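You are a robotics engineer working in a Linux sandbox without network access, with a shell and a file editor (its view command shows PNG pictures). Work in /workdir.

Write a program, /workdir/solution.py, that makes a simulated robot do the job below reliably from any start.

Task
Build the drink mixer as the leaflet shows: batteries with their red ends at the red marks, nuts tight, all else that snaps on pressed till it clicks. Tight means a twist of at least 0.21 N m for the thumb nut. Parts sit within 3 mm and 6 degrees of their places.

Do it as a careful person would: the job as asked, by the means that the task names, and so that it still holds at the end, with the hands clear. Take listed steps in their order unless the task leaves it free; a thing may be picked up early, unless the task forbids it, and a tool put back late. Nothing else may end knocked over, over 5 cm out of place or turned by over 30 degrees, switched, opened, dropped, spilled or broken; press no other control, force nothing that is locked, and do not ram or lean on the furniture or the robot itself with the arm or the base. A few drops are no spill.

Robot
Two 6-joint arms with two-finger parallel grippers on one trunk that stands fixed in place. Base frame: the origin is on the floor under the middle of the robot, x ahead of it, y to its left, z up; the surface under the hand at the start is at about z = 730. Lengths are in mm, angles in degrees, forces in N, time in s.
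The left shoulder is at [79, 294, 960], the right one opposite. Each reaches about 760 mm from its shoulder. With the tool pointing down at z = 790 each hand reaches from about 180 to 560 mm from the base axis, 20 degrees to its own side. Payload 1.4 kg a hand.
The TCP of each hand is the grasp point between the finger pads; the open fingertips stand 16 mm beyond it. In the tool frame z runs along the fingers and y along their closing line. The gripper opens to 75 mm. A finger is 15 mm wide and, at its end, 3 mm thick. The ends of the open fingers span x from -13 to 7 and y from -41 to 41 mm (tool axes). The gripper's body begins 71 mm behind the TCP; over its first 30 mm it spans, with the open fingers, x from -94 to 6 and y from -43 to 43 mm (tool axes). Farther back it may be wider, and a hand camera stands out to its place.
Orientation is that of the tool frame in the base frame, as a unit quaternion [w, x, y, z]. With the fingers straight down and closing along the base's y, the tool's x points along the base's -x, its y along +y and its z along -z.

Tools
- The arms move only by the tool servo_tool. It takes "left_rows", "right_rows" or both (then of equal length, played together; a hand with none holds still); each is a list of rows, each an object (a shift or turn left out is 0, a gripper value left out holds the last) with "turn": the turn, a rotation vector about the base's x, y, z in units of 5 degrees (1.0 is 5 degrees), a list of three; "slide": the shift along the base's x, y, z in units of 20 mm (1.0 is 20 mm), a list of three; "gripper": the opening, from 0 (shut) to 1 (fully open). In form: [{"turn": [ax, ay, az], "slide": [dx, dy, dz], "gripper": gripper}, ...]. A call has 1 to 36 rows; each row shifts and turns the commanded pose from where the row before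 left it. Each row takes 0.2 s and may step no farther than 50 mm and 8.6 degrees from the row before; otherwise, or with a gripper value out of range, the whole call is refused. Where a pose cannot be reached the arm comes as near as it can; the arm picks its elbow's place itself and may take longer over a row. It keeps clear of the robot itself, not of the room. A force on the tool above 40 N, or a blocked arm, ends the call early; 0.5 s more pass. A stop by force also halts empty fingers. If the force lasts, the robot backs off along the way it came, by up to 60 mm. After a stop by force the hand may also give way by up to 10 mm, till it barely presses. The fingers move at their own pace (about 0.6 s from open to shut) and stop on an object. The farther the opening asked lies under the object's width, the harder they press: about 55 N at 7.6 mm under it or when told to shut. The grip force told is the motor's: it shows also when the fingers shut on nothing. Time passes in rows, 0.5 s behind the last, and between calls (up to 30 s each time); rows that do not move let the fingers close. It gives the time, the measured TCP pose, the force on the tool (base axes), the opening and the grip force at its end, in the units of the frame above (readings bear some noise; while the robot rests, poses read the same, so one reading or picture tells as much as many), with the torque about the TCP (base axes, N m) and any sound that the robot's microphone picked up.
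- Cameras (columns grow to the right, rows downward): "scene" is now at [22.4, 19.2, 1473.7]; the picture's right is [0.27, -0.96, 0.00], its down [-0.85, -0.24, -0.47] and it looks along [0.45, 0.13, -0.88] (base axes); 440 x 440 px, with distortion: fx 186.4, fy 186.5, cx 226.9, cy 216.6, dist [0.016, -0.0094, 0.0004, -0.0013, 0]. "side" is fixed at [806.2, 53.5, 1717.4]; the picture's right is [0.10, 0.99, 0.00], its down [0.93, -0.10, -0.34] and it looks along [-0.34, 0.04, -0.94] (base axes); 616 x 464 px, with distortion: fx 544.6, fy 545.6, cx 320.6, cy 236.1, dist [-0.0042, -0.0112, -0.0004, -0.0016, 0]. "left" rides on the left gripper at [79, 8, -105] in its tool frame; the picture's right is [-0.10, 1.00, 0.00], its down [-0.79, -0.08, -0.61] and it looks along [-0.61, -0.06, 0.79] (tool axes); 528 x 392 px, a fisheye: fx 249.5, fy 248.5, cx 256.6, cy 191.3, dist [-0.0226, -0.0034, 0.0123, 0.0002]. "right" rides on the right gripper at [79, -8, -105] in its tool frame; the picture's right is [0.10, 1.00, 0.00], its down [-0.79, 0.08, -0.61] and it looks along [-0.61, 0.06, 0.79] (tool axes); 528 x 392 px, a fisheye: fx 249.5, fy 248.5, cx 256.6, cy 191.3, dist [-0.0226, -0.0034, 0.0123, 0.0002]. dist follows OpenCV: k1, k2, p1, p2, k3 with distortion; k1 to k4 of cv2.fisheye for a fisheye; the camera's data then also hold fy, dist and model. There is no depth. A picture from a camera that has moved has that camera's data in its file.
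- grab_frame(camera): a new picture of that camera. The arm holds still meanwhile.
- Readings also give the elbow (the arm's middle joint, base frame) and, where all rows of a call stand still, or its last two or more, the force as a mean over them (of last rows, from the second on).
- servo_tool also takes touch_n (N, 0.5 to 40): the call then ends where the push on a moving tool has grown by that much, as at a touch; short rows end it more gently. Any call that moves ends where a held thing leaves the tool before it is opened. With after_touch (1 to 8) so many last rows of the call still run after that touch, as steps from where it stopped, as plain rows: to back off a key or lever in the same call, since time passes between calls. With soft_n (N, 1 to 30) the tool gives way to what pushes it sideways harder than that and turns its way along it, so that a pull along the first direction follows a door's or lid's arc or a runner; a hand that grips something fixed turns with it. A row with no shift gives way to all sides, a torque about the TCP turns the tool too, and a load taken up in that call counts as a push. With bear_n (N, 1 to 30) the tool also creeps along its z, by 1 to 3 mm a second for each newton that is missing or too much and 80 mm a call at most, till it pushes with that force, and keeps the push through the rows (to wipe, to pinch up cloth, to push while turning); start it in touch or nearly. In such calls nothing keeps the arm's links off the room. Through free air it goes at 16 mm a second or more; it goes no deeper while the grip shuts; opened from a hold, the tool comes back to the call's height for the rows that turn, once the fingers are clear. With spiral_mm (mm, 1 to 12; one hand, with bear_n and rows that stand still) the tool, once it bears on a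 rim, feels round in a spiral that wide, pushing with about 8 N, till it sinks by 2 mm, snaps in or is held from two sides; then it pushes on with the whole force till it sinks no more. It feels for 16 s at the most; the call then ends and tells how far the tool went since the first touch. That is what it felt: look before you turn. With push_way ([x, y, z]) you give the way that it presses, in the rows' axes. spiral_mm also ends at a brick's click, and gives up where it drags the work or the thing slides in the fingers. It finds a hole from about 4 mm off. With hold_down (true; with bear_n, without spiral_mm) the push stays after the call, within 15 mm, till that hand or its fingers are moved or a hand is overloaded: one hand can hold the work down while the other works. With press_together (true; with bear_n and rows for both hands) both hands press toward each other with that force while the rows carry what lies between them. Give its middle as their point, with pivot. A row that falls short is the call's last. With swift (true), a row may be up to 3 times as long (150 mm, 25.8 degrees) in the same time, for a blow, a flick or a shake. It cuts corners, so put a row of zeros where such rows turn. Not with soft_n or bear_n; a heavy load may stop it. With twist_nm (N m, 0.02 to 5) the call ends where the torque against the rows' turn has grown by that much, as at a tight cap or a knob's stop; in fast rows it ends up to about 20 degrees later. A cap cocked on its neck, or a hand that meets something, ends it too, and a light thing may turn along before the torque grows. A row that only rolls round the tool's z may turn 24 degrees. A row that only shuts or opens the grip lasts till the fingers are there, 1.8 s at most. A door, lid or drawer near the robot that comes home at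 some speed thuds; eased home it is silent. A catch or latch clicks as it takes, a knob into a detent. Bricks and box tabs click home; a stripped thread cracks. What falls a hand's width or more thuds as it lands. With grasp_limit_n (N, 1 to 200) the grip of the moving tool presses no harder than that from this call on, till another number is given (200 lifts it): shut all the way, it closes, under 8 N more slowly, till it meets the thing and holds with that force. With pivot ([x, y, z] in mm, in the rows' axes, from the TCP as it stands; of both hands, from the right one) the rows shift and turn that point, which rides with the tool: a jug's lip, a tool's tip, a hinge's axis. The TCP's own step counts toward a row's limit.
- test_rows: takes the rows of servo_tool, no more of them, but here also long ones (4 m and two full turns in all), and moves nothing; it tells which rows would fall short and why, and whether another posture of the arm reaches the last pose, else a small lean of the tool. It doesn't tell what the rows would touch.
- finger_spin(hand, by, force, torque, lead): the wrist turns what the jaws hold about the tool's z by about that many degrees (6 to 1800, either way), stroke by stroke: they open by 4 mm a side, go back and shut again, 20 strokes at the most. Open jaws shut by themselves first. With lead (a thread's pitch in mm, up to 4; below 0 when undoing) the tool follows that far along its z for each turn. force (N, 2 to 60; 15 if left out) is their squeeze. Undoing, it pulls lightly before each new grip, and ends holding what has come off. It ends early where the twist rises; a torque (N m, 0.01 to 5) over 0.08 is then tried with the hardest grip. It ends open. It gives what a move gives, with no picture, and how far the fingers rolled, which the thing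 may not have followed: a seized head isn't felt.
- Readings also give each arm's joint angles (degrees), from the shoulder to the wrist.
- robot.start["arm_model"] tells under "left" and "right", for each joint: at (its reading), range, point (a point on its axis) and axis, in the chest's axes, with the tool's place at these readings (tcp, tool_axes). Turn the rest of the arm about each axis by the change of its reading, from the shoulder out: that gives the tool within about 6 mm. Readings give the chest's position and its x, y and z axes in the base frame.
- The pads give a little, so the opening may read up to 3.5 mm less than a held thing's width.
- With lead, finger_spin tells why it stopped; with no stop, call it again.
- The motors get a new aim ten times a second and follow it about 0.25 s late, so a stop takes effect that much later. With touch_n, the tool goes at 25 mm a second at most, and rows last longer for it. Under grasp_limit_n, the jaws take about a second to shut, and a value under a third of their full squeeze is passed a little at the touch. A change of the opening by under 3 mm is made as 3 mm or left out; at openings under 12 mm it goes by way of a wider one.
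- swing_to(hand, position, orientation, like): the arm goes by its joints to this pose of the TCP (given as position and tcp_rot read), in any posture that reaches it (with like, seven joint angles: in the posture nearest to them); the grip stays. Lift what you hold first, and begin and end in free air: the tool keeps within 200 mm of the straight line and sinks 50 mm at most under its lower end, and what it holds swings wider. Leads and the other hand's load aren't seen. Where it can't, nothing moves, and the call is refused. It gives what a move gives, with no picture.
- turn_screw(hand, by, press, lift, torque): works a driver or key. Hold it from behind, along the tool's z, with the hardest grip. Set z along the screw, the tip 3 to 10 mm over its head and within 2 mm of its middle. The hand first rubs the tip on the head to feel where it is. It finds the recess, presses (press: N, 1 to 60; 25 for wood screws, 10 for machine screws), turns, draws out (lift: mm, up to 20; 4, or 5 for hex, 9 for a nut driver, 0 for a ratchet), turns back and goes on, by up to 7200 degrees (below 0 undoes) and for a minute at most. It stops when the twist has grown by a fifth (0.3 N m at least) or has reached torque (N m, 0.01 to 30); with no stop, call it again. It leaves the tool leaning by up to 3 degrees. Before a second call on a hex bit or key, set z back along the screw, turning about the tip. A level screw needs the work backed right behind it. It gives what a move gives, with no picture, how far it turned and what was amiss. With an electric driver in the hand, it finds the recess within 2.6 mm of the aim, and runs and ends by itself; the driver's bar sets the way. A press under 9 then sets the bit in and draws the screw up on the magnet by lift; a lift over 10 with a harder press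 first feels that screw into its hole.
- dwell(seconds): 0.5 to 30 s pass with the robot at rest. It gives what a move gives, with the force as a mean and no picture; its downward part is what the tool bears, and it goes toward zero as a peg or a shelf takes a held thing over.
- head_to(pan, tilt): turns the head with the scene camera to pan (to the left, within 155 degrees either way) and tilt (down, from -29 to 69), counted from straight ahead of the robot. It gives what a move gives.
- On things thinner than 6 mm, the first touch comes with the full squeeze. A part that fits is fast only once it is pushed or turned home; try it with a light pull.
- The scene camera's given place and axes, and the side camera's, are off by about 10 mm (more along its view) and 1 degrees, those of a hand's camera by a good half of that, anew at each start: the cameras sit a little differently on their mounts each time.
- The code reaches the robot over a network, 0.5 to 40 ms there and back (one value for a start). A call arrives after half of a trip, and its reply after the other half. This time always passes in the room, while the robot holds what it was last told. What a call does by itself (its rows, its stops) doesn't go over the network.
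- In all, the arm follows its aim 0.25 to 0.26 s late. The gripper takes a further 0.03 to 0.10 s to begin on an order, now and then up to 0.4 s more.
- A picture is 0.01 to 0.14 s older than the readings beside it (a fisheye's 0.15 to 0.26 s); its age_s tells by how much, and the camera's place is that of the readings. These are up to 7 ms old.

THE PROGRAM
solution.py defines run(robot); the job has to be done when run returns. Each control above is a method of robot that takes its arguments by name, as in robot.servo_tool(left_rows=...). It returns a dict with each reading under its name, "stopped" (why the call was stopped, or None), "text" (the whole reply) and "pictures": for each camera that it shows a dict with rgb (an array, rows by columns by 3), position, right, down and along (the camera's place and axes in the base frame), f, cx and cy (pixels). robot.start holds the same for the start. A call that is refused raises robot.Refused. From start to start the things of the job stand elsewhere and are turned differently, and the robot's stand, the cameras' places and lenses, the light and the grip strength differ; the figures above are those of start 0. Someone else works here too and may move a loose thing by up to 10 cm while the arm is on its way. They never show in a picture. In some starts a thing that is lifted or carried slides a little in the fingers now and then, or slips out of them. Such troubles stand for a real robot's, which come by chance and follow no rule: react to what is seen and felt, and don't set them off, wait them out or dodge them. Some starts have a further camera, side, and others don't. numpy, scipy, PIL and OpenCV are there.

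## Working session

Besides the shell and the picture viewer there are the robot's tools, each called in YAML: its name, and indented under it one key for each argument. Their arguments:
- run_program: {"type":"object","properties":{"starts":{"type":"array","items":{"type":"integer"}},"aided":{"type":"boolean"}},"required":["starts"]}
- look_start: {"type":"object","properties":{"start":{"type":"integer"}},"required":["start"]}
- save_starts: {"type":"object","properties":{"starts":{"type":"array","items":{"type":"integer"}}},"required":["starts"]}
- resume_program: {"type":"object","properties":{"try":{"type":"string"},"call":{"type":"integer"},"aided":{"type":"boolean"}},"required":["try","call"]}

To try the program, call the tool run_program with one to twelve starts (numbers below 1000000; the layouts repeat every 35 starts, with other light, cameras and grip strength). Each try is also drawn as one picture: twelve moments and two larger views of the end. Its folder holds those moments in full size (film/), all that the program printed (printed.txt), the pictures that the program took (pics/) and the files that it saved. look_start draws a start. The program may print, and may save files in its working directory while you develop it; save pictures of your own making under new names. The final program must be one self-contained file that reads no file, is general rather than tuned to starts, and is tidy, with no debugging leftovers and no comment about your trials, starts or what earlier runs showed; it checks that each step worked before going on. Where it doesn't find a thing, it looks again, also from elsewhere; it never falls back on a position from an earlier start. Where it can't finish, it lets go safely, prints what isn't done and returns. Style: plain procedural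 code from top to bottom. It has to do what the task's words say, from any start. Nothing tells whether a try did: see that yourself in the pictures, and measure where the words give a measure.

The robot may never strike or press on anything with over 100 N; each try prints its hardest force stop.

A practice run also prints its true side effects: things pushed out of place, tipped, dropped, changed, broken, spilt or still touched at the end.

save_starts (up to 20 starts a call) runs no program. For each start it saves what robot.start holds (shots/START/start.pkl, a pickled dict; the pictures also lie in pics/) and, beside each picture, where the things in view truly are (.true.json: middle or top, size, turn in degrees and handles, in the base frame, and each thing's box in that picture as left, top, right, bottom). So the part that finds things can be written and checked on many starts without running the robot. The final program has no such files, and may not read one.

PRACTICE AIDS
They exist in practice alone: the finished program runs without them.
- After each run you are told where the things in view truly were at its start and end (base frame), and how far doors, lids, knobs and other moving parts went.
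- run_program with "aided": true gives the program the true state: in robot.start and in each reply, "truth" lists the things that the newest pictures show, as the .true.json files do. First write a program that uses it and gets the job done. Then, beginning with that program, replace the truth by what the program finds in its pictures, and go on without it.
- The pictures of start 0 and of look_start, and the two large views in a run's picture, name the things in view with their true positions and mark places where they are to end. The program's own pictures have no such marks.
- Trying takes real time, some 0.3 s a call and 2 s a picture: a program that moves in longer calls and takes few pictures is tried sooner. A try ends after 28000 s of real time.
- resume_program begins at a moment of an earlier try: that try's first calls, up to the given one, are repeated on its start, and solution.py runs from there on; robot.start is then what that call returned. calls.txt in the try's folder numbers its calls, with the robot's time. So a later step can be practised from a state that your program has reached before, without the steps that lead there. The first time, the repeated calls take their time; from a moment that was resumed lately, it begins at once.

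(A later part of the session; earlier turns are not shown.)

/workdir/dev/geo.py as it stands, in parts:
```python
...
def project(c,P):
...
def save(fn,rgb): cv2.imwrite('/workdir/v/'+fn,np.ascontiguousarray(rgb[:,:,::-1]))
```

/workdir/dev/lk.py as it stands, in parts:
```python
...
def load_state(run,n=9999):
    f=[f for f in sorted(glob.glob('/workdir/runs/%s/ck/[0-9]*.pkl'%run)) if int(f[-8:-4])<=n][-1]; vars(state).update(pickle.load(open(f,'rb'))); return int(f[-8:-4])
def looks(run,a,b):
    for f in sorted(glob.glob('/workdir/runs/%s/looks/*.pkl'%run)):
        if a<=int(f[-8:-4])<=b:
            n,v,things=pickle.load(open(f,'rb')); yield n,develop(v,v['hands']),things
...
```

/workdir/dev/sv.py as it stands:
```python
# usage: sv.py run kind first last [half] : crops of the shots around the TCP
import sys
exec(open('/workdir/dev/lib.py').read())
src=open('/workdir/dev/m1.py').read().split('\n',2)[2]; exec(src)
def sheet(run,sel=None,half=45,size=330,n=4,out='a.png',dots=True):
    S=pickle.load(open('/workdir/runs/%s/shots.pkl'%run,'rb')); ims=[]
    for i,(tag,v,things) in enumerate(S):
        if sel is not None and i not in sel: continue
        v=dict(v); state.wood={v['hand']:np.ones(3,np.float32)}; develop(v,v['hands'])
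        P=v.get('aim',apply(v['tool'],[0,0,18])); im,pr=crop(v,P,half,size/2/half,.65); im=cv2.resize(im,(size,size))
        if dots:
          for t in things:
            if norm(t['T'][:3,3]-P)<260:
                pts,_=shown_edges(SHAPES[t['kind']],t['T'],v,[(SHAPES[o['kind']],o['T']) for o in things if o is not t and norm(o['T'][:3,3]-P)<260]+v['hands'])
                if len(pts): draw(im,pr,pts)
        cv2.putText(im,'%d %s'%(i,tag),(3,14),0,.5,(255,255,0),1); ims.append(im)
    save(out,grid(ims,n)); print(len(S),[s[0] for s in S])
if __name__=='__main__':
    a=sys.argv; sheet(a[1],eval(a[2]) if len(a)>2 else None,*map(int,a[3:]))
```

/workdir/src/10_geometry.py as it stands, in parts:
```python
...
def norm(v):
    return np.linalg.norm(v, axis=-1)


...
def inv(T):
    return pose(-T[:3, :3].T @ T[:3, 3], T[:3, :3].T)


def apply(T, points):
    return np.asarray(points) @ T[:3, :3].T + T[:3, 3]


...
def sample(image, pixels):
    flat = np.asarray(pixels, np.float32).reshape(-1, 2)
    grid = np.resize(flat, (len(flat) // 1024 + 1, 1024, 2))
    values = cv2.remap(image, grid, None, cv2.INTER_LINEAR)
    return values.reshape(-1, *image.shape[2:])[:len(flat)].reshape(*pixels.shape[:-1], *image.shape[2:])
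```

run_program:
  starts: [38,39,43,44,45,46,47,48,50,53]

```text
start 38: the program ran to its end; ended at 2311 s after 1586 calls; force stops 0; side effects: none; picture: runs/029_start38/film.png
truly, at the start (base frame, mm): mixer base middle [513.0, -65.0, 815.0], turned 94.0 degrees; drip dish middle [653.0, 219.0, 736.0], turned -21.0 degrees; steel beaker middle [561.0, 140.0, 775.0], turned -80.0 degrees; motor bridge middle [396.0, -259.0, 736.0], turned -180.0 degrees; post sleeve middle [425.0, -397.0, 795.0], turned -90.0 degrees; buffer ring middle [349.0, -100.0, 734.0], turned 13.0 degrees; post sleeve middle [475.0, -397.0, 795.0], turned -90.0 degrees; buffer ring middle [241.0, -142.0, 734.0], turned -98.0 degrees; whisk middle [188.0, -225.0, 786.0], turned -180.0 degrees; mixer battery middle [243.0, 86.0, 737.0], turned -114.0 degrees; mixer battery middle [348.0, 91.0, 737.0], turned -55.0 degrees; mixer battery middle [379.0, -15.0, 737.0], turned 175.0 degrees; mixer battery middle [548.0, 241.0, 737.0], turned 176.0 degrees; thumb nut middle [415.0, -325.0, 737.0], turned -72.0 degrees; thumb nut middle [499.0, -258.0, 737.0], turned 172.0 degrees; battery cover middle [427.0, 192.0, 740.0], turned -79.0 degrees
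truly, at the end (base frame, mm): mixer base middle [473.0, -60.0, 815.0], turned 88.0 degrees; drip dish middle [477.0, -9.0, 760.0], turned -44.0 degrees; steel beaker middle [477.0, -8.0, 804.0], turned 174.0 degrees; motor bridge middle [475.0, -10.0, 874.0], turned -92.0 degrees; post sleeve middle [477.0, 44.0, 811.0], turned -92.0 degrees; buffer ring middle [473.0, -64.0, 884.0], turned 29.0 degrees; post sleeve middle [474.0, -64.0, 811.0], turned 43.0 degrees; buffer ring middle [477.0, 44.0, 884.0], turned -174.0 degrees; whisk middle [188.0, -225.0, 786.0], turned -180.0 degrees; mixer battery middle [428.0, -144.0, 761.0], turned 89.0 degrees; mixer battery middle [512.0, -147.0, 761.0], turned 88.0 degrees; mixer battery middle [456.0, -145.0, 761.0], turned 88.0 degrees; thumb nut middle [473.0, -64.0, 896.0], turned 161.0 degrees; thumb nut middle [477.0, 44.0, 896.0], turned -118.0 degrees; battery cover middle [470.0, -146.0, 778.0], turned 89.0 degrees; speed knob middle [523.0, -88.0, 763.0], turned 109.0 degrees
Trouble: stopped on the way
Trouble: the fingers missed the dish
Trouble: the hand is held back
Trouble: the base is not to be seen
Trouble: the base is not to be seen
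stopped for a look

start 39: the program ran to its end; ended at 1423 s after 977 calls; force stops 0; side effects: none; picture: runs/029_start39/film.png
truly, at the start (base frame, mm): mixer base middle [590.0, 28.0, 815.0], turned -90.0 degrees; drip dish middle [780.0, 316.0, 736.0], turned 46.0 degrees; steel beaker middle [675.0, 221.0, 775.0], turned -98.0 degrees; motor bridge middle [531.0, -163.0, 736.0], turned 10.0 degrees; post sleeve middle [525.0, -297.0, 795.0], turned -90.0 degrees; buffer ring middle [420.0, -28.0, 734.0], turned -178.0 degrees; post sleeve middle [575.0, -297.0, 795.0], turned -90.0 degrees; buffer ring middle [415.0, -279.0, 734.0], turned 11.0 degrees; whisk middle [347.0, -207.0, 786.0], turned 167.0 degrees; mixer battery middle [381.0, 133.0, 737.0], turned -47.0 degrees; mixer battery middle [382.0, 259.0, 737.0], turned 164.0 degrees; mixer battery middle [468.0, -44.0, 737.0], turned 83.0 degrees; mixer battery middle [476.0, 169.0, 739.0], turned -117.0 degrees; thumb nut middle [306.0, -90.0, 737.0], turned 177.0 degrees; thumb nut middle [631.0, -208.0, 737.0], turned 4.0 degrees; battery cover middle [567.0, 317.0, 740.0], turned 10.0 degrees
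truly, at the end (base frame, mm): mixer base middle [461.0, -49.0, 815.0], turned -88.0 degrees; drip dish middle [780.0, 316.0, 736.0], turned 46.0 degrees; steel beaker middle [675.0, 221.0, 775.0], turned -98.0 degrees; motor bridge middle [270.0, -215.0, 736.0], turned 89.0 degrees; post sleeve middle [525.0, -297.0, 795.0], turned -90.0 degrees; buffer ring middle [311.0, 65.0, 734.0], turned -88.0 degrees; post sleeve middle [575.0, -297.0, 795.0], turned -90.0 degrees; buffer ring middle [415.0, -279.0, 734.0], turned 11.0 degrees; whisk middle [347.0, -207.0, 786.0], turned 167.0 degrees; mixer battery middle [473.0, 37.0, 761.0], turned -89.0 degrees; mixer battery middle [500.0, 38.0, 761.0], turned -89.0 degrees; mixer battery middle [417.0, 35.0, 761.0], turned -89.0 degrees; mixer battery middle [445.0, 36.0, 761.0], turned -89.0 degrees; thumb nut middle [306.0, -90.0, 737.0], turned 177.0 degrees; thumb nut middle [631.0, -208.0, 737.0], turned 4.0 degrees; battery cover middle [567.0, 317.0, 740.0], turned 10.0 degrees
Trouble: the battery does not go in
Trouble: the battery is not where it was
Trouble: the knob is not where it was
Trouble: the knob is not where it was
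Trouble: the hand is held back
stopped for a look

start 43: the program ran to its end; ended at 750 s after 429 calls; force stops 0; side effects: none; picture: runs/029_start43/film.png
truly, at the start (base frame, mm): mixer base middle [506.0, 96.0, 815.0], turned -100.0 degrees; drip dish middle [562.0, 420.0, 736.0], turned -73.0 degrees; steel beaker middle [604.0, 301.0, 775.0], turned 164.0 degrees; motor bridge middle [228.0, 2.0, 736.0], turned -39.0 degrees; post sleeve middle [425.0, -197.0, 795.0], turned -90.0 degrees; buffer ring middle [275.0, -151.0, 734.0], turned 141.0 degrees; post sleeve middle [475.0, -197.0, 795.0], turned -90.0 degrees; buffer ring middle [345.0, 40.0, 734.0], turned -151.0 degrees; whisk middle [373.0, 123.0, 786.0], turned 167.0 degrees; mixer battery middle [264.0, 182.0, 737.0], turned 27.0 degrees; mixer battery middle [419.0, 318.0, 741.0], turned 90.0 degrees; mixer battery middle [712.0, 439.0, 737.0], turned -132.0 degrees; mixer battery middle [361.0, 218.0, 737.0], turned 88.0 degrees; thumb nut middle [362.0, -224.0, 737.0], turned -103.0 degrees; thumb nut middle [429.0, -84.0, 737.0], turned -134.0 degrees; battery cover middle [388.0, 432.0, 740.0], turned -105.0 degrees
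truly, at the end (base frame, mm): mixer base middle [506.0, 96.0, 815.0], turned -100.0 degrees; drip dish middle [562.0, 420.0, 736.0], turned -73.0 degrees; steel beaker middle [604.0, 301.0, 775.0], turned 164.0 degrees; motor bridge middle [228.0, 2.0, 736.0], turned -39.0 degrees; post sleeve middle [425.0, -197.0, 795.0], turned -90.0 degrees; buffer ring middle [275.0, -151.0, 734.0], turned 141.0 degrees; post sleeve middle [475.0, -197.0, 795.0], turned -90.0 degrees; buffer ring middle [345.0, 40.0, 734.0], turned -151.0 degrees; whisk middle [373.0, 123.0, 786.0], turned 167.0 degrees; mixer battery middle [264.0, 182.0, 737.0], turned 27.0 degrees; mixer battery middle [419.0, 318.0, 741.0], turned 90.0 degrees; mixer battery middle [712.0, 439.0, 737.0], turned -132.0 degrees; mixer battery middle [480.0, 188.0, 761.0], turned -100.0 degrees; thumb nut middle [362.0, -224.0, 737.0], turned -103.0 degrees; thumb nut middle [429.0, -84.0, 737.0], turned -134.0 degrees; battery cover middle [388.0, 432.0, 740.0], turned -105.0 degrees
Trouble: the fingers missed the battery
Trouble: the fingers missed the battery
Trouble: the fingers missed the battery
Trouble: the fingers missed the battery
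Trouble: the fingers missed the battery
stopped for a look

start 44: the program ran to its end; ended at 1216 s after 815 calls; force stops 0; side effects: none; picture: runs/029_start44/film.png
truly, at the start (base frame, mm): mixer base middle [480.0, -105.0, 815.0], turned -82.0 degrees; drip dish middle [547.0, 230.0, 736.0], turned -89.0 degrees; steel beaker middle [689.0, 214.0, 775.0], turned 160.0 degrees; motor bridge middle [241.0, -262.0, 736.0], turned -3.0 degrees; post sleeve middle [425.0, -397.0, 795.0], turned -90.0 degrees; buffer ring middle [310.0, -68.0, 734.0], turned 99.0 degrees; post sleeve middle [475.0, -397.0, 795.0], turned -90.0 degrees; buffer ring middle [708.0, -340.0, 734.0], turned 150.0 degrees; whisk middle [628.0, -387.0, 786.0], turned 36.0 degrees; mixer battery middle [429.0, 36.0, 737.0], turned -151.0 degrees; mixer battery middle [262.0, -10.0, 737.0], turned 127.0 degrees; mixer battery middle [348.0, 119.0, 737.0], turned 83.0 degrees; mixer battery middle [575.0, 91.0, 737.0], turned -9.0 degrees; thumb nut middle [348.0, -356.0, 737.0], turned -34.0 degrees; thumb nut middle [511.0, -279.0, 737.0], turned -5.0 degrees; battery cover middle [314.0, 226.0, 740.0], turned 87.0 degrees
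truly, at the end (base frame, mm): mixer base middle [480.0, -105.0, 815.0], turned -81.0 degrees; drip dish middle [489.0, -155.0, 760.0], turned -111.0 degrees; steel beaker middle [689.0, 214.0, 775.0], turned 160.0 degrees; motor bridge middle [241.0, -262.0, 736.0], turned -3.0 degrees; post sleeve middle [425.0, -397.0, 795.0], turned -90.0 degrees; buffer ring middle [310.0, -68.0, 734.0], turned 99.0 degrees; post sleeve middle [475.0, -397.0, 795.0], turned -90.0 degrees; buffer ring middle [708.0, -340.0, 734.0], turned 150.0 degrees; whisk middle [628.0, -387.0, 786.0], turned 36.0 degrees; mixer battery middle [508.0, -14.0, 761.0], turned -82.0 degrees; mixer battery middle [426.0, -26.0, 761.0], turned -81.0 degrees; mixer battery middle [453.0, -22.0, 761.0], turned -82.0 degrees; mixer battery middle [481.0, -18.0, 761.0], turned -82.0 degrees; thumb nut middle [348.0, -356.0, 737.0], turned -34.0 degrees; thumb nut middle [511.0, -279.0, 737.0], turned -5.0 degrees; battery cover middle [467.0, -20.0, 778.0], turned 98.0 degrees
Trouble: the battery is not where it was
Trouble: the beaker is not where it was
Trouble: the base is not to be seen
Trouble: the beaker is not where it was
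Trouble: the beaker is not where it was
stopped for a look

start 45: the program ran to its end; ended at 1981 s after 1438 calls; force stops 0; side effects: none; picture: runs/029_start45/film.png
truly, at the start (base frame, mm): mixer base middle [556.0, 62.0, 815.0], turned -81.0 degrees; drip dish middle [709.0, 364.0, 736.0], turned 153.0 degrees; steel beaker middle [342.0, 358.0, 775.0], turned -161.0 degrees; motor bridge middle [372.0, -229.0, 736.0], turned -176.0 degrees; post sleeve middle [475.0, -247.0, 795.0], turned -90.0 degrees; buffer ring middle [372.0, 0.0, 734.0], turned 170.0 degrees; post sleeve middle [525.0, -247.0, 795.0], turned -90.0 degrees; buffer ring middle [598.0, -154.0, 734.0], turned -79.0 degrees; whisk middle [691.0, -247.0, 786.0], turned -144.0 degrees; mixer battery middle [488.0, 398.0, 737.0], turned -55.0 degrees; mixer battery middle [326.0, 76.0, 737.0], turned -77.0 degrees; mixer battery middle [424.0, -28.0, 737.0], turned -122.0 degrees; mixer battery middle [533.0, 268.0, 741.0], turned -90.0 degrees; thumb nut middle [325.0, -101.0, 737.0], turned 54.0 degrees; thumb nut middle [446.0, -127.0, 737.0], turned -5.0 degrees; battery cover middle [310.0, 225.0, 740.0], turned 95.0 degrees
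truly, at the end (base frame, mm): mixer base middle [444.0, 42.0, 815.0], turned -81.0 degrees; drip dish middle [453.0, -8.0, 760.0], turned 162.0 degrees; steel beaker middle [451.0, -7.0, 804.0], turned 29.0 degrees; motor bridge middle [450.0, -8.0, 874.0], turned -82.0 degrees; post sleeve middle [459.0, -61.0, 811.0], turned -34.0 degrees; buffer ring middle [442.0, 46.0, 884.0], turned -167.0 degrees; post sleeve middle [443.0, 46.0, 811.0], turned -20.0 degrees; buffer ring middle [458.0, -61.0, 884.0], turned -26.0 degrees; whisk middle [691.0, -247.0, 786.0], turned -144.0 degrees; mixer battery middle [472.0, 133.0, 761.0], turned -81.0 degrees; mixer battery middle [417.0, 125.0, 761.0], turned -81.0 degrees; mixer battery middle [389.0, 120.0, 761.0], turned -81.0 degrees; mixer battery middle [445.0, 129.0, 761.0], turned -81.0 degrees; thumb nut middle [443.0, 46.0, 896.0], turned -2.0 degrees; thumb nut middle [446.0, -127.0, 737.0], turned -5.0 degrees; battery cover middle [431.0, 127.0, 778.0], turned 99.0 degrees
Trouble: the fingers missed the battery
Trouble: the battery is not where it was
Trouble: the battery does not go in
Trouble: the nut is not where it was
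Trouble: the base is not to be seen
stopped for a look

start 46: the program ran to its end; ended at 1755 s after 1292 calls; force stops 0; side effects: none; picture: runs/029_start46/film.png
truly, at the start (base frame, mm): mixer base middle [520.0, 15.0, 815.0], turned -85.0 degrees; drip dish middle [653.0, 334.0, 736.0], turned 0.0 degrees; steel beaker middle [576.0, 209.0, 775.0], turned -120.0 degrees; motor bridge middle [310.0, -168.0, 736.0], turned -91.0 degrees; post sleeve middle [425.0, -297.0, 795.0], turned -90.0 degrees; buffer ring middle [516.0, -166.0, 734.0], turned 99.0 degrees; post sleeve middle [475.0, -297.0, 795.0], turned -90.0 degrees; buffer ring middle [402.0, -155.0, 734.0], turned 34.0 degrees; whisk middle [636.0, -329.0, 786.0], turned -143.0 degrees; mixer battery middle [295.0, 115.0, 737.0], turned 123.0 degrees; mixer battery middle [269.0, 186.0, 737.0], turned -3.0 degrees; mixer battery middle [293.0, -53.0, 737.0], turned 16.0 degrees; mixer battery middle [578.0, 302.0, 737.0], turned -118.0 degrees; thumb nut middle [400.0, -102.0, 737.0], turned 157.0 degrees; thumb nut middle [404.0, -204.0, 737.0], turned -144.0 degrees; battery cover middle [403.0, 303.0, 740.0], turned -80.0 degrees
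truly, at the end (base frame, mm): mixer base middle [467.0, 38.0, 815.0], turned -83.0 degrees; drip dish middle [474.0, -11.0, 760.0], turned -38.0 degrees; steel beaker middle [472.0, -11.0, 804.0], turned 157.0 degrees; motor bridge middle [474.0, -12.0, 874.0], turned -83.0 degrees; post sleeve middle [480.0, -65.0, 811.0], turned -56.0 degrees; buffer ring middle [467.0, 41.0, 884.0], turned 91.0 degrees; post sleeve middle [467.0, 42.0, 811.0], turned -8.0 degrees; buffer ring middle [480.0, -65.0, 884.0], turned 175.0 degrees; whisk middle [636.0, -329.0, 786.0], turned -143.0 degrees; mixer battery middle [499.0, 129.0, 761.0], turned -83.0 degrees; mixer battery middle [443.0, 122.0, 761.0], turned -83.0 degrees; mixer battery middle [471.0, 125.0, 761.0], turned -83.0 degrees; mixer battery middle [415.0, 118.0, 761.0], turned -83.0 degrees; thumb nut middle [272.0, 6.0, 737.0], turned -97.0 degrees; thumb nut middle [404.0, -204.0, 737.0], turned -144.0 degrees; battery cover middle [457.0, 123.0, 778.0], turned -83.0 degrees
Trouble: the battery does not go in
Trouble: the battery is not where it was
Trouble: the battery is not where it was
Trouble: the dish is not where it was
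Trouble: the nut is not where it was
stopped for a look

start 47: the program ran to its end; ended at 894 s after 538 calls; force stops 0; side effects: none; picture: runs/029_start47/film.png
truly, at the start (base frame, mm): mixer base middle [501.0, 24.0, 815.0], turned -91.0 degrees; drip dish middle [553.0, 336.0, 736.0], turned 3.0 degrees; steel beaker middle [550.0, 208.0, 775.0], turned 86.0 degrees; motor bridge middle [254.0, -52.0, 736.0], turned 91.0 degrees; post sleeve middle [425.0, -297.0, 795.0], turned -90.0 degrees; buffer ring middle [340.0, 160.0, 734.0], turned -64.0 degrees; post sleeve middle [475.0, -297.0, 795.0], turned -90.0 degrees; buffer ring middle [383.0, -175.0, 734.0], turned 179.0 degrees; whisk middle [671.0, -278.0, 786.0], turned 53.0 degrees; mixer battery middle [386.0, 238.0, 741.0], turned 96.0 degrees; mixer battery middle [242.0, 189.0, 737.0], turned 79.0 degrees; mixer battery middle [659.0, 313.0, 737.0], turned 120.0 degrees; mixer battery middle [347.0, 87.0, 737.0], turned 175.0 degrees; thumb nut middle [289.0, -219.0, 737.0], turned -117.0 degrees; thumb nut middle [342.0, -197.0, 737.0], turned 82.0 degrees; battery cover middle [438.0, 341.0, 740.0], turned -77.0 degrees
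truly, at the end (base frame, mm): mixer base middle [501.0, 24.0, 815.0], turned -91.0 degrees; drip dish middle [553.0, 336.0, 736.0], turned 3.0 degrees; steel beaker middle [550.0, 208.0, 775.0], turned 86.0 degrees; motor bridge middle [254.0, -52.0, 736.0], turned 91.0 degrees; post sleeve middle [425.0, -297.0, 795.0], turned -90.0 degrees; buffer ring middle [340.0, 160.0, 734.0], turned -64.0 degrees; post sleeve middle [475.0, -297.0, 795.0], turned -90.0 degrees; buffer ring middle [383.0, -175.0, 734.0], turned 179.0 degrees; whisk middle [671.0, -278.0, 786.0], turned 53.0 degrees; mixer battery middle [545.0, 109.0, 761.0], turned -91.0 degrees; mixer battery middle [489.0, 110.0, 761.0], turned -91.0 degrees; mixer battery middle [603.0, 276.0, 737.0], turned 130.0 degrees; mixer battery middle [462.0, 111.0, 761.0], turned -91.0 degrees; thumb nut middle [289.0, -219.0, 737.0], turned -117.0 degrees; thumb nut middle [342.0, -197.0, 737.0], turned 82.0 degrees; battery cover middle [438.0, 341.0, 740.0], turned -77.0 degrees
Trouble: the fingers missed the battery
Trouble: the fingers missed the battery
Trouble: the battery is not where it was
Trouble: the battery is not where it was
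Trouble: the battery is not where it was
stopped for a look

start 48: the program ran to its end; ended at 1178 s after 742 calls; force stops 0; side effects: none; picture: runs/029_start48/film.png
truly, at the start (base frame, mm): mixer base middle [583.0, 20.0, 815.0], turned -91.0 degrees; drip dish middle [603.0, 319.0, 736.0], turned 31.0 degrees; steel beaker middle [701.0, 233.0, 775.0], turned 171.0 degrees; motor bridge middle [492.0, -152.0, 736.0], turned 1.0 degrees; post sleeve middle [525.0, -297.0, 795.0], turned -90.0 degrees; buffer ring middle [718.0, 27.0, 734.0], turned -131.0 degrees; post sleeve middle [575.0, -297.0, 795.0], turned -90.0 degrees; buffer ring middle [358.0, -12.0, 734.0], turned -12.0 degrees; whisk middle [460.0, -64.0, 786.0], turned -171.0 degrees; mixer battery middle [419.0, 15.0, 737.0], turned -20.0 degrees; mixer battery middle [779.0, 267.0, 737.0], turned 129.0 degrees; mixer battery middle [374.0, 202.0, 737.0], turned 147.0 degrees; mixer battery middle [499.0, 356.0, 737.0], turned -167.0 degrees; thumb nut middle [333.0, -156.0, 737.0], turned -104.0 degrees; thumb nut middle [527.0, -218.0, 737.0], turned 66.0 degrees; battery cover middle [413.0, 106.0, 740.0], turned 86.0 degrees
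truly, at the end (base frame, mm): mixer base middle [468.0, 21.0, 815.0], turned -90.0 degrees; drip dish middle [582.0, 320.0, 736.0], turned 31.0 degrees; steel beaker middle [339.0, 279.0, 775.0], turned 138.0 degrees; motor bridge middle [492.0, -152.0, 736.0], turned 1.0 degrees; post sleeve middle [525.0, -297.0, 795.0], turned -90.0 degrees; buffer ring middle [718.0, 27.0, 734.0], turned -131.0 degrees; post sleeve middle [575.0, -297.0, 795.0], turned -90.0 degrees; buffer ring middle [358.0, -12.0, 734.0], turned -12.0 degrees; whisk middle [269.0, -210.0, 786.0], turned -111.0 degrees; mixer battery middle [481.0, 107.0, 761.0], turned -90.0 degrees; mixer battery middle [748.0, 253.0, 737.0], turned 117.0 degrees; mixer battery middle [509.0, 107.0, 761.0], turned -90.0 degrees; mixer battery middle [426.0, 107.0, 761.0], turned -90.0 degrees; thumb nut middle [333.0, -156.0, 737.0], turned -104.0 degrees; thumb nut middle [527.0, -218.0, 737.0], turned 66.0 degrees; battery cover middle [301.0, 108.0, 740.0], turned 1.0 degrees
Trouble: the battery is not where it was
Trouble: the battery is not where it was
Trouble: the battery is not where it was
Trouble: the battery is not where it was
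Trouble: the battery is not where it was
stopped for a look

start 50: the program ran to its end; ended at 1229 s after 844 calls; force stops 0; side effects: none; picture: runs/029_start50/film.png
truly, at the start (base frame, mm): mixer base middle [457.0, 71.0, 815.0], turned -91.0 degrees; drip dish middle [742.0, 353.0, 736.0], turned 134.0 degrees; steel beaker middle [546.0, 378.0, 775.0], turned -90.0 degrees; motor bridge middle [243.0, 56.0, 736.0], turned -146.0 degrees; post sleeve middle [425.0, -247.0, 795.0], turned -90.0 degrees; buffer ring middle [533.0, -123.0, 734.0], turned 102.0 degrees; post sleeve middle [475.0, -247.0, 795.0], turned -90.0 degrees; buffer ring middle [358.0, -186.0, 734.0], turned 29.0 degrees; whisk middle [678.0, -221.0, 786.0], turned 86.0 degrees; mixer battery middle [300.0, 397.0, 737.0], turned 66.0 degrees; mixer battery middle [550.0, 307.0, 737.0], turned 179.0 degrees; mixer battery middle [264.0, 303.0, 737.0], turned 8.0 degrees; mixer battery middle [307.0, 219.0, 737.0], turned 5.0 degrees; thumb nut middle [240.0, -261.0, 737.0], turned 68.0 degrees; thumb nut middle [382.0, -121.0, 737.0], turned 140.0 degrees; battery cover middle [436.0, 340.0, 740.0], turned -95.0 degrees
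truly, at the end (base frame, mm): mixer base middle [458.0, 71.0, 815.0], turned -91.0 degrees; drip dish middle [742.0, 353.0, 736.0], turned 134.0 degrees; steel beaker middle [546.0, 378.0, 775.0], turned -90.0 degrees; motor bridge middle [173.0, 27.0, 736.0], turned -147.0 degrees; post sleeve middle [425.0, -247.0, 795.0], turned -90.0 degrees; buffer ring middle [533.0, -123.0, 734.0], turned 102.0 degrees; post sleeve middle [475.0, -247.0, 795.0], turned -90.0 degrees; buffer ring middle [358.0, -186.0, 734.0], turned 29.0 degrees; whisk middle [678.0, -221.0, 786.0], turned 86.0 degrees; mixer battery middle [474.0, 157.0, 761.0], turned -92.0 degrees; mixer battery middle [419.0, 158.0, 761.0], turned -92.0 degrees; mixer battery middle [502.0, 156.0, 762.0], turned -92.0 degrees; mixer battery middle [446.0, 157.0, 761.0], turned -92.0 degrees; thumb nut middle [240.0, -261.0, 737.0], turned 68.0 degrees; thumb nut middle [382.0, -121.0, 737.0], turned 140.0 degrees; battery cover middle [460.0, 157.0, 778.0], turned 88.0 degrees
Trouble: the battery does not go in
Trouble: stopped on the way
Trouble: the battery is not where it was
Trouble: the hand is held back
Trouble: the dish is not where it was
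stopped for a look

start 53: the program ran to its end; ended at 1253 s after 849 calls; force stops 0; side effects: mx drip is still touched; picture: runs/029_start53/film.png
truly, at the start (base frame, mm): mixer base middle [481.0, 26.0, 815.0], turned -89.0 degrees; drip dish middle [573.0, 291.0, 736.0], turned -93.0 degrees; steel beaker middle [529.0, 214.0, 775.0], turned -90.0 degrees; motor bridge middle [267.0, -39.0, 736.0], turned -161.0 degrees; post sleeve middle [425.0, -297.0, 795.0], turned -90.0 degrees; buffer ring middle [299.0, 351.0, 734.0], turned 27.0 degrees; post sleeve middle [475.0, -297.0, 795.0], turned -90.0 degrees; buffer ring middle [616.0, -132.0, 734.0], turned 85.0 degrees; whisk middle [640.0, -227.0, 786.0], turned -178.0 degrees; mixer battery middle [289.0, 208.0, 737.0], turned 116.0 degrees; mixer battery middle [345.0, 172.0, 737.0], turned -109.0 degrees; mixer battery middle [289.0, 104.0, 737.0], turned -34.0 degrees; mixer battery middle [284.0, 277.0, 737.0], turned 178.0 degrees; thumb nut middle [331.0, -176.0, 737.0], turned -122.0 degrees; thumb nut middle [535.0, -240.0, 737.0], turned -4.0 degrees; battery cover middle [441.0, 301.0, 740.0], turned -97.0 degrees
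truly, at the end (base frame, mm): mixer base middle [481.0, 26.0, 815.0], turned -89.0 degrees; drip dish middle [263.0, 71.0, 737.0], turned 178.0 degrees; steel beaker middle [527.0, 220.0, 775.0], turned -90.0 degrees; motor bridge middle [267.0, -39.0, 736.0], turned -161.0 degrees; post sleeve middle [425.0, -297.0, 795.0], turned -90.0 degrees; buffer ring middle [299.0, 351.0, 734.0], turned 27.0 degrees; post sleeve middle [475.0, -297.0, 795.0], turned -90.0 degrees; buffer ring middle [616.0, -132.0, 734.0], turned 85.0 degrees; whisk middle [640.0, -227.0, 786.0], turned -178.0 degrees; mixer battery middle [522.0, 113.0, 761.0], turned -89.0 degrees; mixer battery middle [466.0, 112.0, 761.0], turned -90.0 degrees; mixer battery middle [494.0, 113.0, 762.0], turned -90.0 degrees; mixer battery middle [438.0, 112.0, 762.0], turned -89.0 degrees; thumb nut middle [331.0, -176.0, 737.0], turned -122.0 degrees; thumb nut middle [535.0, -240.0, 737.0], turned -4.0 degrees; battery cover middle [480.0, 112.0, 778.0], turned -89.0 degrees
Trouble: the knob is not where it was
Trouble: the hand is held back
Trouble: the hand is held back
Trouble: the fingers missed the dish
Trouble: the fingers missed the dish
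stopped for a look
```

```bash
cd /workdir; for d in runs/029_*; do echo "== $d $(tail -1 $d/trace.txt)"; grep -E "TROUBLE|held back|stopped" $d/trace.txt | cut -c1-170; done
```

```text
== runs/029_start38 1586 END 1908s cpu 208s
559    ! stopped in row 13 (left hand): the held thing left the tool; the commanded pose is now the measured one
559 TROUBLE stopped on the way @ fit_next mount <genexpr> insert travel
631 TROUBLE the fingers missed the dish @ fit_next pick grasp
1267    ! stopped in row 3 (right hand): the torque grew by the amount asked; the commanded pose is now the measured one
1480   held back [-25.   25.4  -6.8] [ 6.2  6.5 -1.3] [2.9, -1.4, -2.8]
1480 TROUBLE the hand is held back @ fit_nuts tighten settle
1534 TROUBLE the base is not to be seen @ take_stock take_stock
1586 TROUBLE the base is not to be seen @ take_stock take_stock
== runs/029_start39 977 END 1252s cpu 234s
413 TROUBLE the battery does not go in @ fit_next mount
560 TROUBLE the battery is not where it was @ fit_next pick grasp refit
831 TROUBLE the knob is not where it was @ fit_next move_away rake refit
914 TROUBLE the knob is not where it was @ fit_next move_away rake refit
977   held back [ 27.4 -12.8  44.2] [-2.2 -5.5  0.8] [2.8, -1.3, 0.3]
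977 TROUBLE the hand is held back @ fit_next move_away relocate pick grasp settle
== runs/029_start43 429 END 975s cpu 222s
71 TROUBLE the fingers missed the battery @ fit_next pick grasp
152 TROUBLE the fingers missed the battery @ fit_next pick grasp
227 TROUBLE the fingers missed the battery @ fit_next pick grasp
357 TROUBLE the fingers missed the battery @ fit_next pick grasp
429 TROUBLE the fingers missed the battery @ fit_next pick grasp
== runs/029_start44 815 END 1090s cpu 186s
281 TROUBLE the battery is not where it was @ fit_next move_away rake refit
628 TROUBLE the beaker is not where it was @ fit_next pick grasp refit
682 TROUBLE the base is not to be seen @ take_stock take_stock
751 TROUBLE the beaker is not where it was @ fit_next pick grasp refit
815 TROUBLE the beaker is not where it was @ fit_next pick grasp refit
== runs/029_start45 1438 END 1717s cpu 251s
204 TROUBLE the fingers missed the battery @ fit_next pick grasp
269 TROUBLE the battery is not where it was @ fit_next pick grasp refit
507 TROUBLE the battery does not go in @ fit_next mount
1345    ! stopped in row 35 (left hand): the torque grew by the amount asked; the commanded pose is now the measured one
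1363    ! stopped in row 2 (left hand): the torque grew by the amount asked; the commanded pose is now the measured one
1383 TROUBLE the nut is not where it was @ fit_nuts fit_next pick grasp refit
1438 TROUBLE the base is not to be seen @ take_stock take_stock
== runs/029_start46 1292 END 1570s cpu 266s
253 TROUBLE the battery does not go in @ fit_next mount
464 TROUBLE the battery is not where it was @ fit_next move_away relocate pick grasp refit
551 TROUBLE the battery is not where it was @ fit_next move_away relocate set_down refit
809 TROUBLE the dish is not where it was @ fit_next pick grasp refit
1292 TROUBLE the nut is not where it was @ fit_nuts fit_next pick grasp refit
== runs/029_start47 538 END 1063s cpu 234s
72 TROUBLE the fingers missed the battery @ fit_next pick grasp
140 TROUBLE the fingers missed the battery @ fit_next pick grasp
422 TROUBLE the battery is not where it was @ fit_next move_away rake refit
481 TROUBLE the battery is not where it was @ fit_next move_away rake refit
538 TROUBLE the battery is not where it was @ fit_next move_away rake refit
== runs/029_start48 742 END 1161s cpu 238s
443 TROUBLE the battery is not where it was @ fit_next move_away rake refit
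522 TROUBLE the battery is not where it was @ fit_next move_away rake refit
597 TROUBLE the battery is not where it was @ fit_next move_away rake refit
670 TROUBLE the battery is not where it was @ fit_next move_away rake refit
742 TROUBLE the battery is not where it was @ fit_next move_away rake refit
== runs/029_start50 844 END 1244s cpu 235s
190 TROUBLE the battery does not go in @ fit_next mount
340    ! stopped in row 34 (left hand): the held thing left the tool; the commanded pose is now the measured one
340 TROUBLE stopped on the way @ fit_next relocate set_down travel
463 TROUBLE the battery is not where it was @ fit_next move_away relocate pick grasp refit
543   held back [-15.1   8.9 -11.7] [ 2.   2.8 -0.3] [-0.6, 1.9, 1.7]
543 TROUBLE the hand is held back @ fit_next move_away relocate set_down settle
844 TROUBLE the dish is not where it was @ fit_next pick grasp refit
== runs/029_start53 849 END 1196s cpu 228s
361 TROUBLE the knob is not where it was @ fit_next relocate pick grasp refit
483   held back [-8.4  7.3 -4.8] [ 1.4  1.8 -0.7] [-0.7, 1.1, 1.0]
483 TROUBLE the hand is held back @ fit_next pick grasp settle
682   held back [-2.4  1.7 -6.1] [ 0.5  0.4 -0. ] [3.6, -4.2, -0.7]
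682 TROUBLE the hand is held back @ fit_next mount <genexpr> insert settle
772 TROUBLE the fingers missed the dish @ fit_next pick grasp
849 TROUBLE the fingers missed the dish @ fit_next pick grasp
```

```bash
cd /workdir
t(){ awk -v a=$2 -v b=$3 '$1>=a && $1<=b' runs/029_start$1/trace.txt | grep -v found | cut -c1-150; }; t 43 54 71; t 43 120 152;  t 45 185 204; python3 dev/lk.py 029_start43 55 153 35 300 4
```

```text
54 CK 245s cpu 44s
54 BASE [503.6  88.3] -101 strain 55 cost 55 False
54 CK 263s cpu 49s
54 JOB battery [419.4 311.3] [-86. -42.] ('left', 14) tilt 0 0 0 merit 44
58   fit battery [ 0.7 -1.4  0. ] [ 0.1 -0.   1.4] m 0.49 c 0.84
62   fit battery [0.2 0.5 0.3] [ 0.1 -0.   0.8] m 0.44 c 0.97
66   fit battery [0.1 0.5 1.1] [ 0.4  0.  -0.1] m 0.43 c 0.93
69   shut battery [ 0.3 -1.1 -1.1] [0.1 0.2 0. ] w 21.1
71 TROUBLE the fingers missed the battery @ fit_next pick grasp
136 CK 382s cpu 92s
136 JOB battery [419.6 311.1] [-86. -14.] ('left', 6) tilt 22 0 0 merit 44
140   fit battery [0.9 1.5 0.5] [ 0.  -0.   0.1] m 0.58 c 0.48
144   fit battery [-0.  -0.9  1. ] [-0.3  0.   0. ] m 0.54 c 0.46
150   fit battery [ 0.  -0.4  0.3] [-0.2  0.   0. ] m 0.49 c 0.52
151   shut battery [-0.5  1.  -0.9] [-0.2  0.3  0.1] w 21.0
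152 TROUBLE the fingers missed the battery @ fit_next pick grasp
191   base [-3.8 -0.6 -5.3] [-0.7  8.2  0.6] m 0.53
191 CK 354s cpu 58s
191 CK 354s cpu 58s
191 JOB battery [523.9 272.3] [-86.  14.] ('left', 6) tilt 22 0 0 merit 44
195   fit battery [0.5 0.5 0.5] [ 0.  -0.  -2.6] m 0.66 c 0.44
199   fit battery [ 0.1 -0.4 -0.7] [-0.2 -0.  -0.1] m 0.56 c 0.50
202   fit battery [0.1 0.5 0.5] [ 0.  -0.   0.3] m 0.53 c 0.42
203   shut battery [ 0.1  0.5 -1.5] [-0.3  0.1 -0.1] w 21.0
204 TROUBLE the fingers missed the battery @ fit_next pick grasp
```

View /workdir/v/a.png

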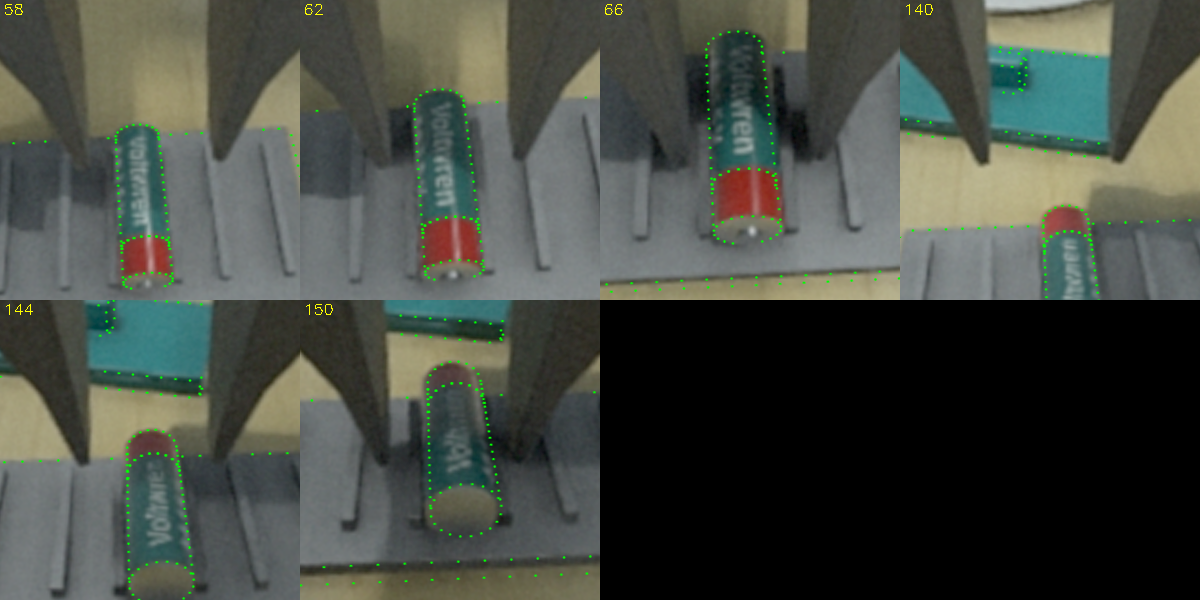

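```bash
cd /workdir && cat > dev/t.py <<'E'
exec(open('/workdir/dev/lk.py').read().split("if __name__=='__main__':\n    a=")[0])
load_state('029_start43'); ims=[]
for n,v,things in looks('029_start43',55,141):
    if n not in(58,140): continue
    t=[t for t in things if t['kind']=='tray'][0]; b=min([t for t in things if t['kind']=='battery'],key=lambda b:norm(b['T'][:2,3]-t['T'][:2,3]))
    print(apply(inv(t['T']),b['T'][:3,3]))
    g=np.stack(np.meshgrid(np.arange(-70,70,.2),np.arange(-35,35,.2),[7.]),-1)[:,:,0]
    im=sample(v['rgb'],project(v,apply(t['T'],g))).copy()
    for k in range(0,700,50): im[:12,k]=255
    ims.append(im)
save('a.png',np.hstack(ims))
E
python3 dev/t.py; grep -hE -A9 "MOVE battery.*', (2[0-9]|3[0-9]|4[0-9])\)" runs/029_*/trace.txt | grep -E "MOVE|shut|TROUBLE|in hand" | cut -c1-130 | head -30
```

```text
[-12.24  -1.21  11.21]
[-12.01   1.63  11.51]
140 MOVE battery [459.6 -37.8] to [265. 140.] ('right', 35) tilt 0 ease 39
161   shut battery [-0.4  0.4 -0.3] [-0.2  0.1 -0.3] w 49.2
162   in hand [0.  0.4 0. ] [-0.  -0.  -0.1] m 0.58
164   in hand [-0.   0.   0.1] [-0.2  0.   0.3] m 0.52 0.40 0.25 0.27
167   in hand [ 0.   0.  -0.1] [ 0.1  0.  -0.1] m 0.53 0.53 0.16 0.13
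347 MOVE battery [362.3  81.9] to [300.  70.] ('left', 35) tilt 0 ease 39
363   shut battery [1.5 0.  0.6] [-0.6  0.3  0. ] w 49.2
364   in hand [0.7 0.5 0. ] [ 0.2 -0.   0. ] m 0.61
366   in hand [ 0.   0.  -0.1] [ 0.1 -0.   0.1] m 0.59 0.60 0.38 0.38
369   in hand [0.  0.  0.1] [ 0.1 -0.  -0.1] m 0.61 0.60 0.32 0.30
629 MOVE battery [246.   45.6] to [265. 105.] ('left', 22) tilt 20 ease 29
644   shut battery [-0.4 -0.8 -1.5] [ 0.2 -0.3  0. ] w 49.3
645   in hand [-0.2 -0.5  0. ] [-0.  -0.   0.4] m 0.66
647   in hand [-0.1 -0.  -0. ] [ 0.  -0.2 -0. ] m 0.65 0.65 0.55 0.52
650   in hand [0.1 0.1 0.5] [ 0.1  0.1 -0.3] m 0.66 0.57 0.48 0.45
370 MOVE battery [262.6 177.2] to [265. 175.] ('left', 23) tilt 10 ease 38
386   shut battery [ 0.6  0.4 -0.1] [-0.3  0.   0. ] w 49.2
387   in hand [-0.1 -0.7 -0. ] [ 0.1 -0.  -0.4] m 0.55
389   in hand [-0.   0.1 -0.1] [ 0.1 -0.  -0. ] m 0.70 0.71 0.19 0.13
392   in hand [-0.  -0.1  0. ] [ 0.  -0.  -0.1] m 0.59 0.59 0.21 0.21
452 MOVE battery [574.  289.1] to [335. -35.] ('left', 28) tilt 35 ease 26
464 TROUBLE the battery is not where it was @ fit_next move_away relocate pick grasp refit
517 MOVE battery [573.5 289.2] to [335. -35.] ('left', 29) tilt 42 ease 24
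535   shut battery [-1.4  1.   0.3] [-0.1 -0.3  0.1] w 49.2
536   in hand [0.9 0.3 0.2] [ 0.  -0.1  0.1] m 0.44
538   in hand [ 0.  -0.   0.2] [-0.  0.  0.] m 0.66 0.30 0.24 0.30
542   in hand [0.  0.  0.1] [0.1 0.1 0. ] m 0.54 0.27 0.22 0.29
551 TROUBLE the battery is not where it was @ fit_next move_away relocate set_down refit
86 MOVE battery [413.9  13.5] to [300. -70.] ('right', 24) tilt 0 ease 37
112   shut battery [1.6 0.4 2.5] [-0.3  0.2 -0.3] w 49.0
```

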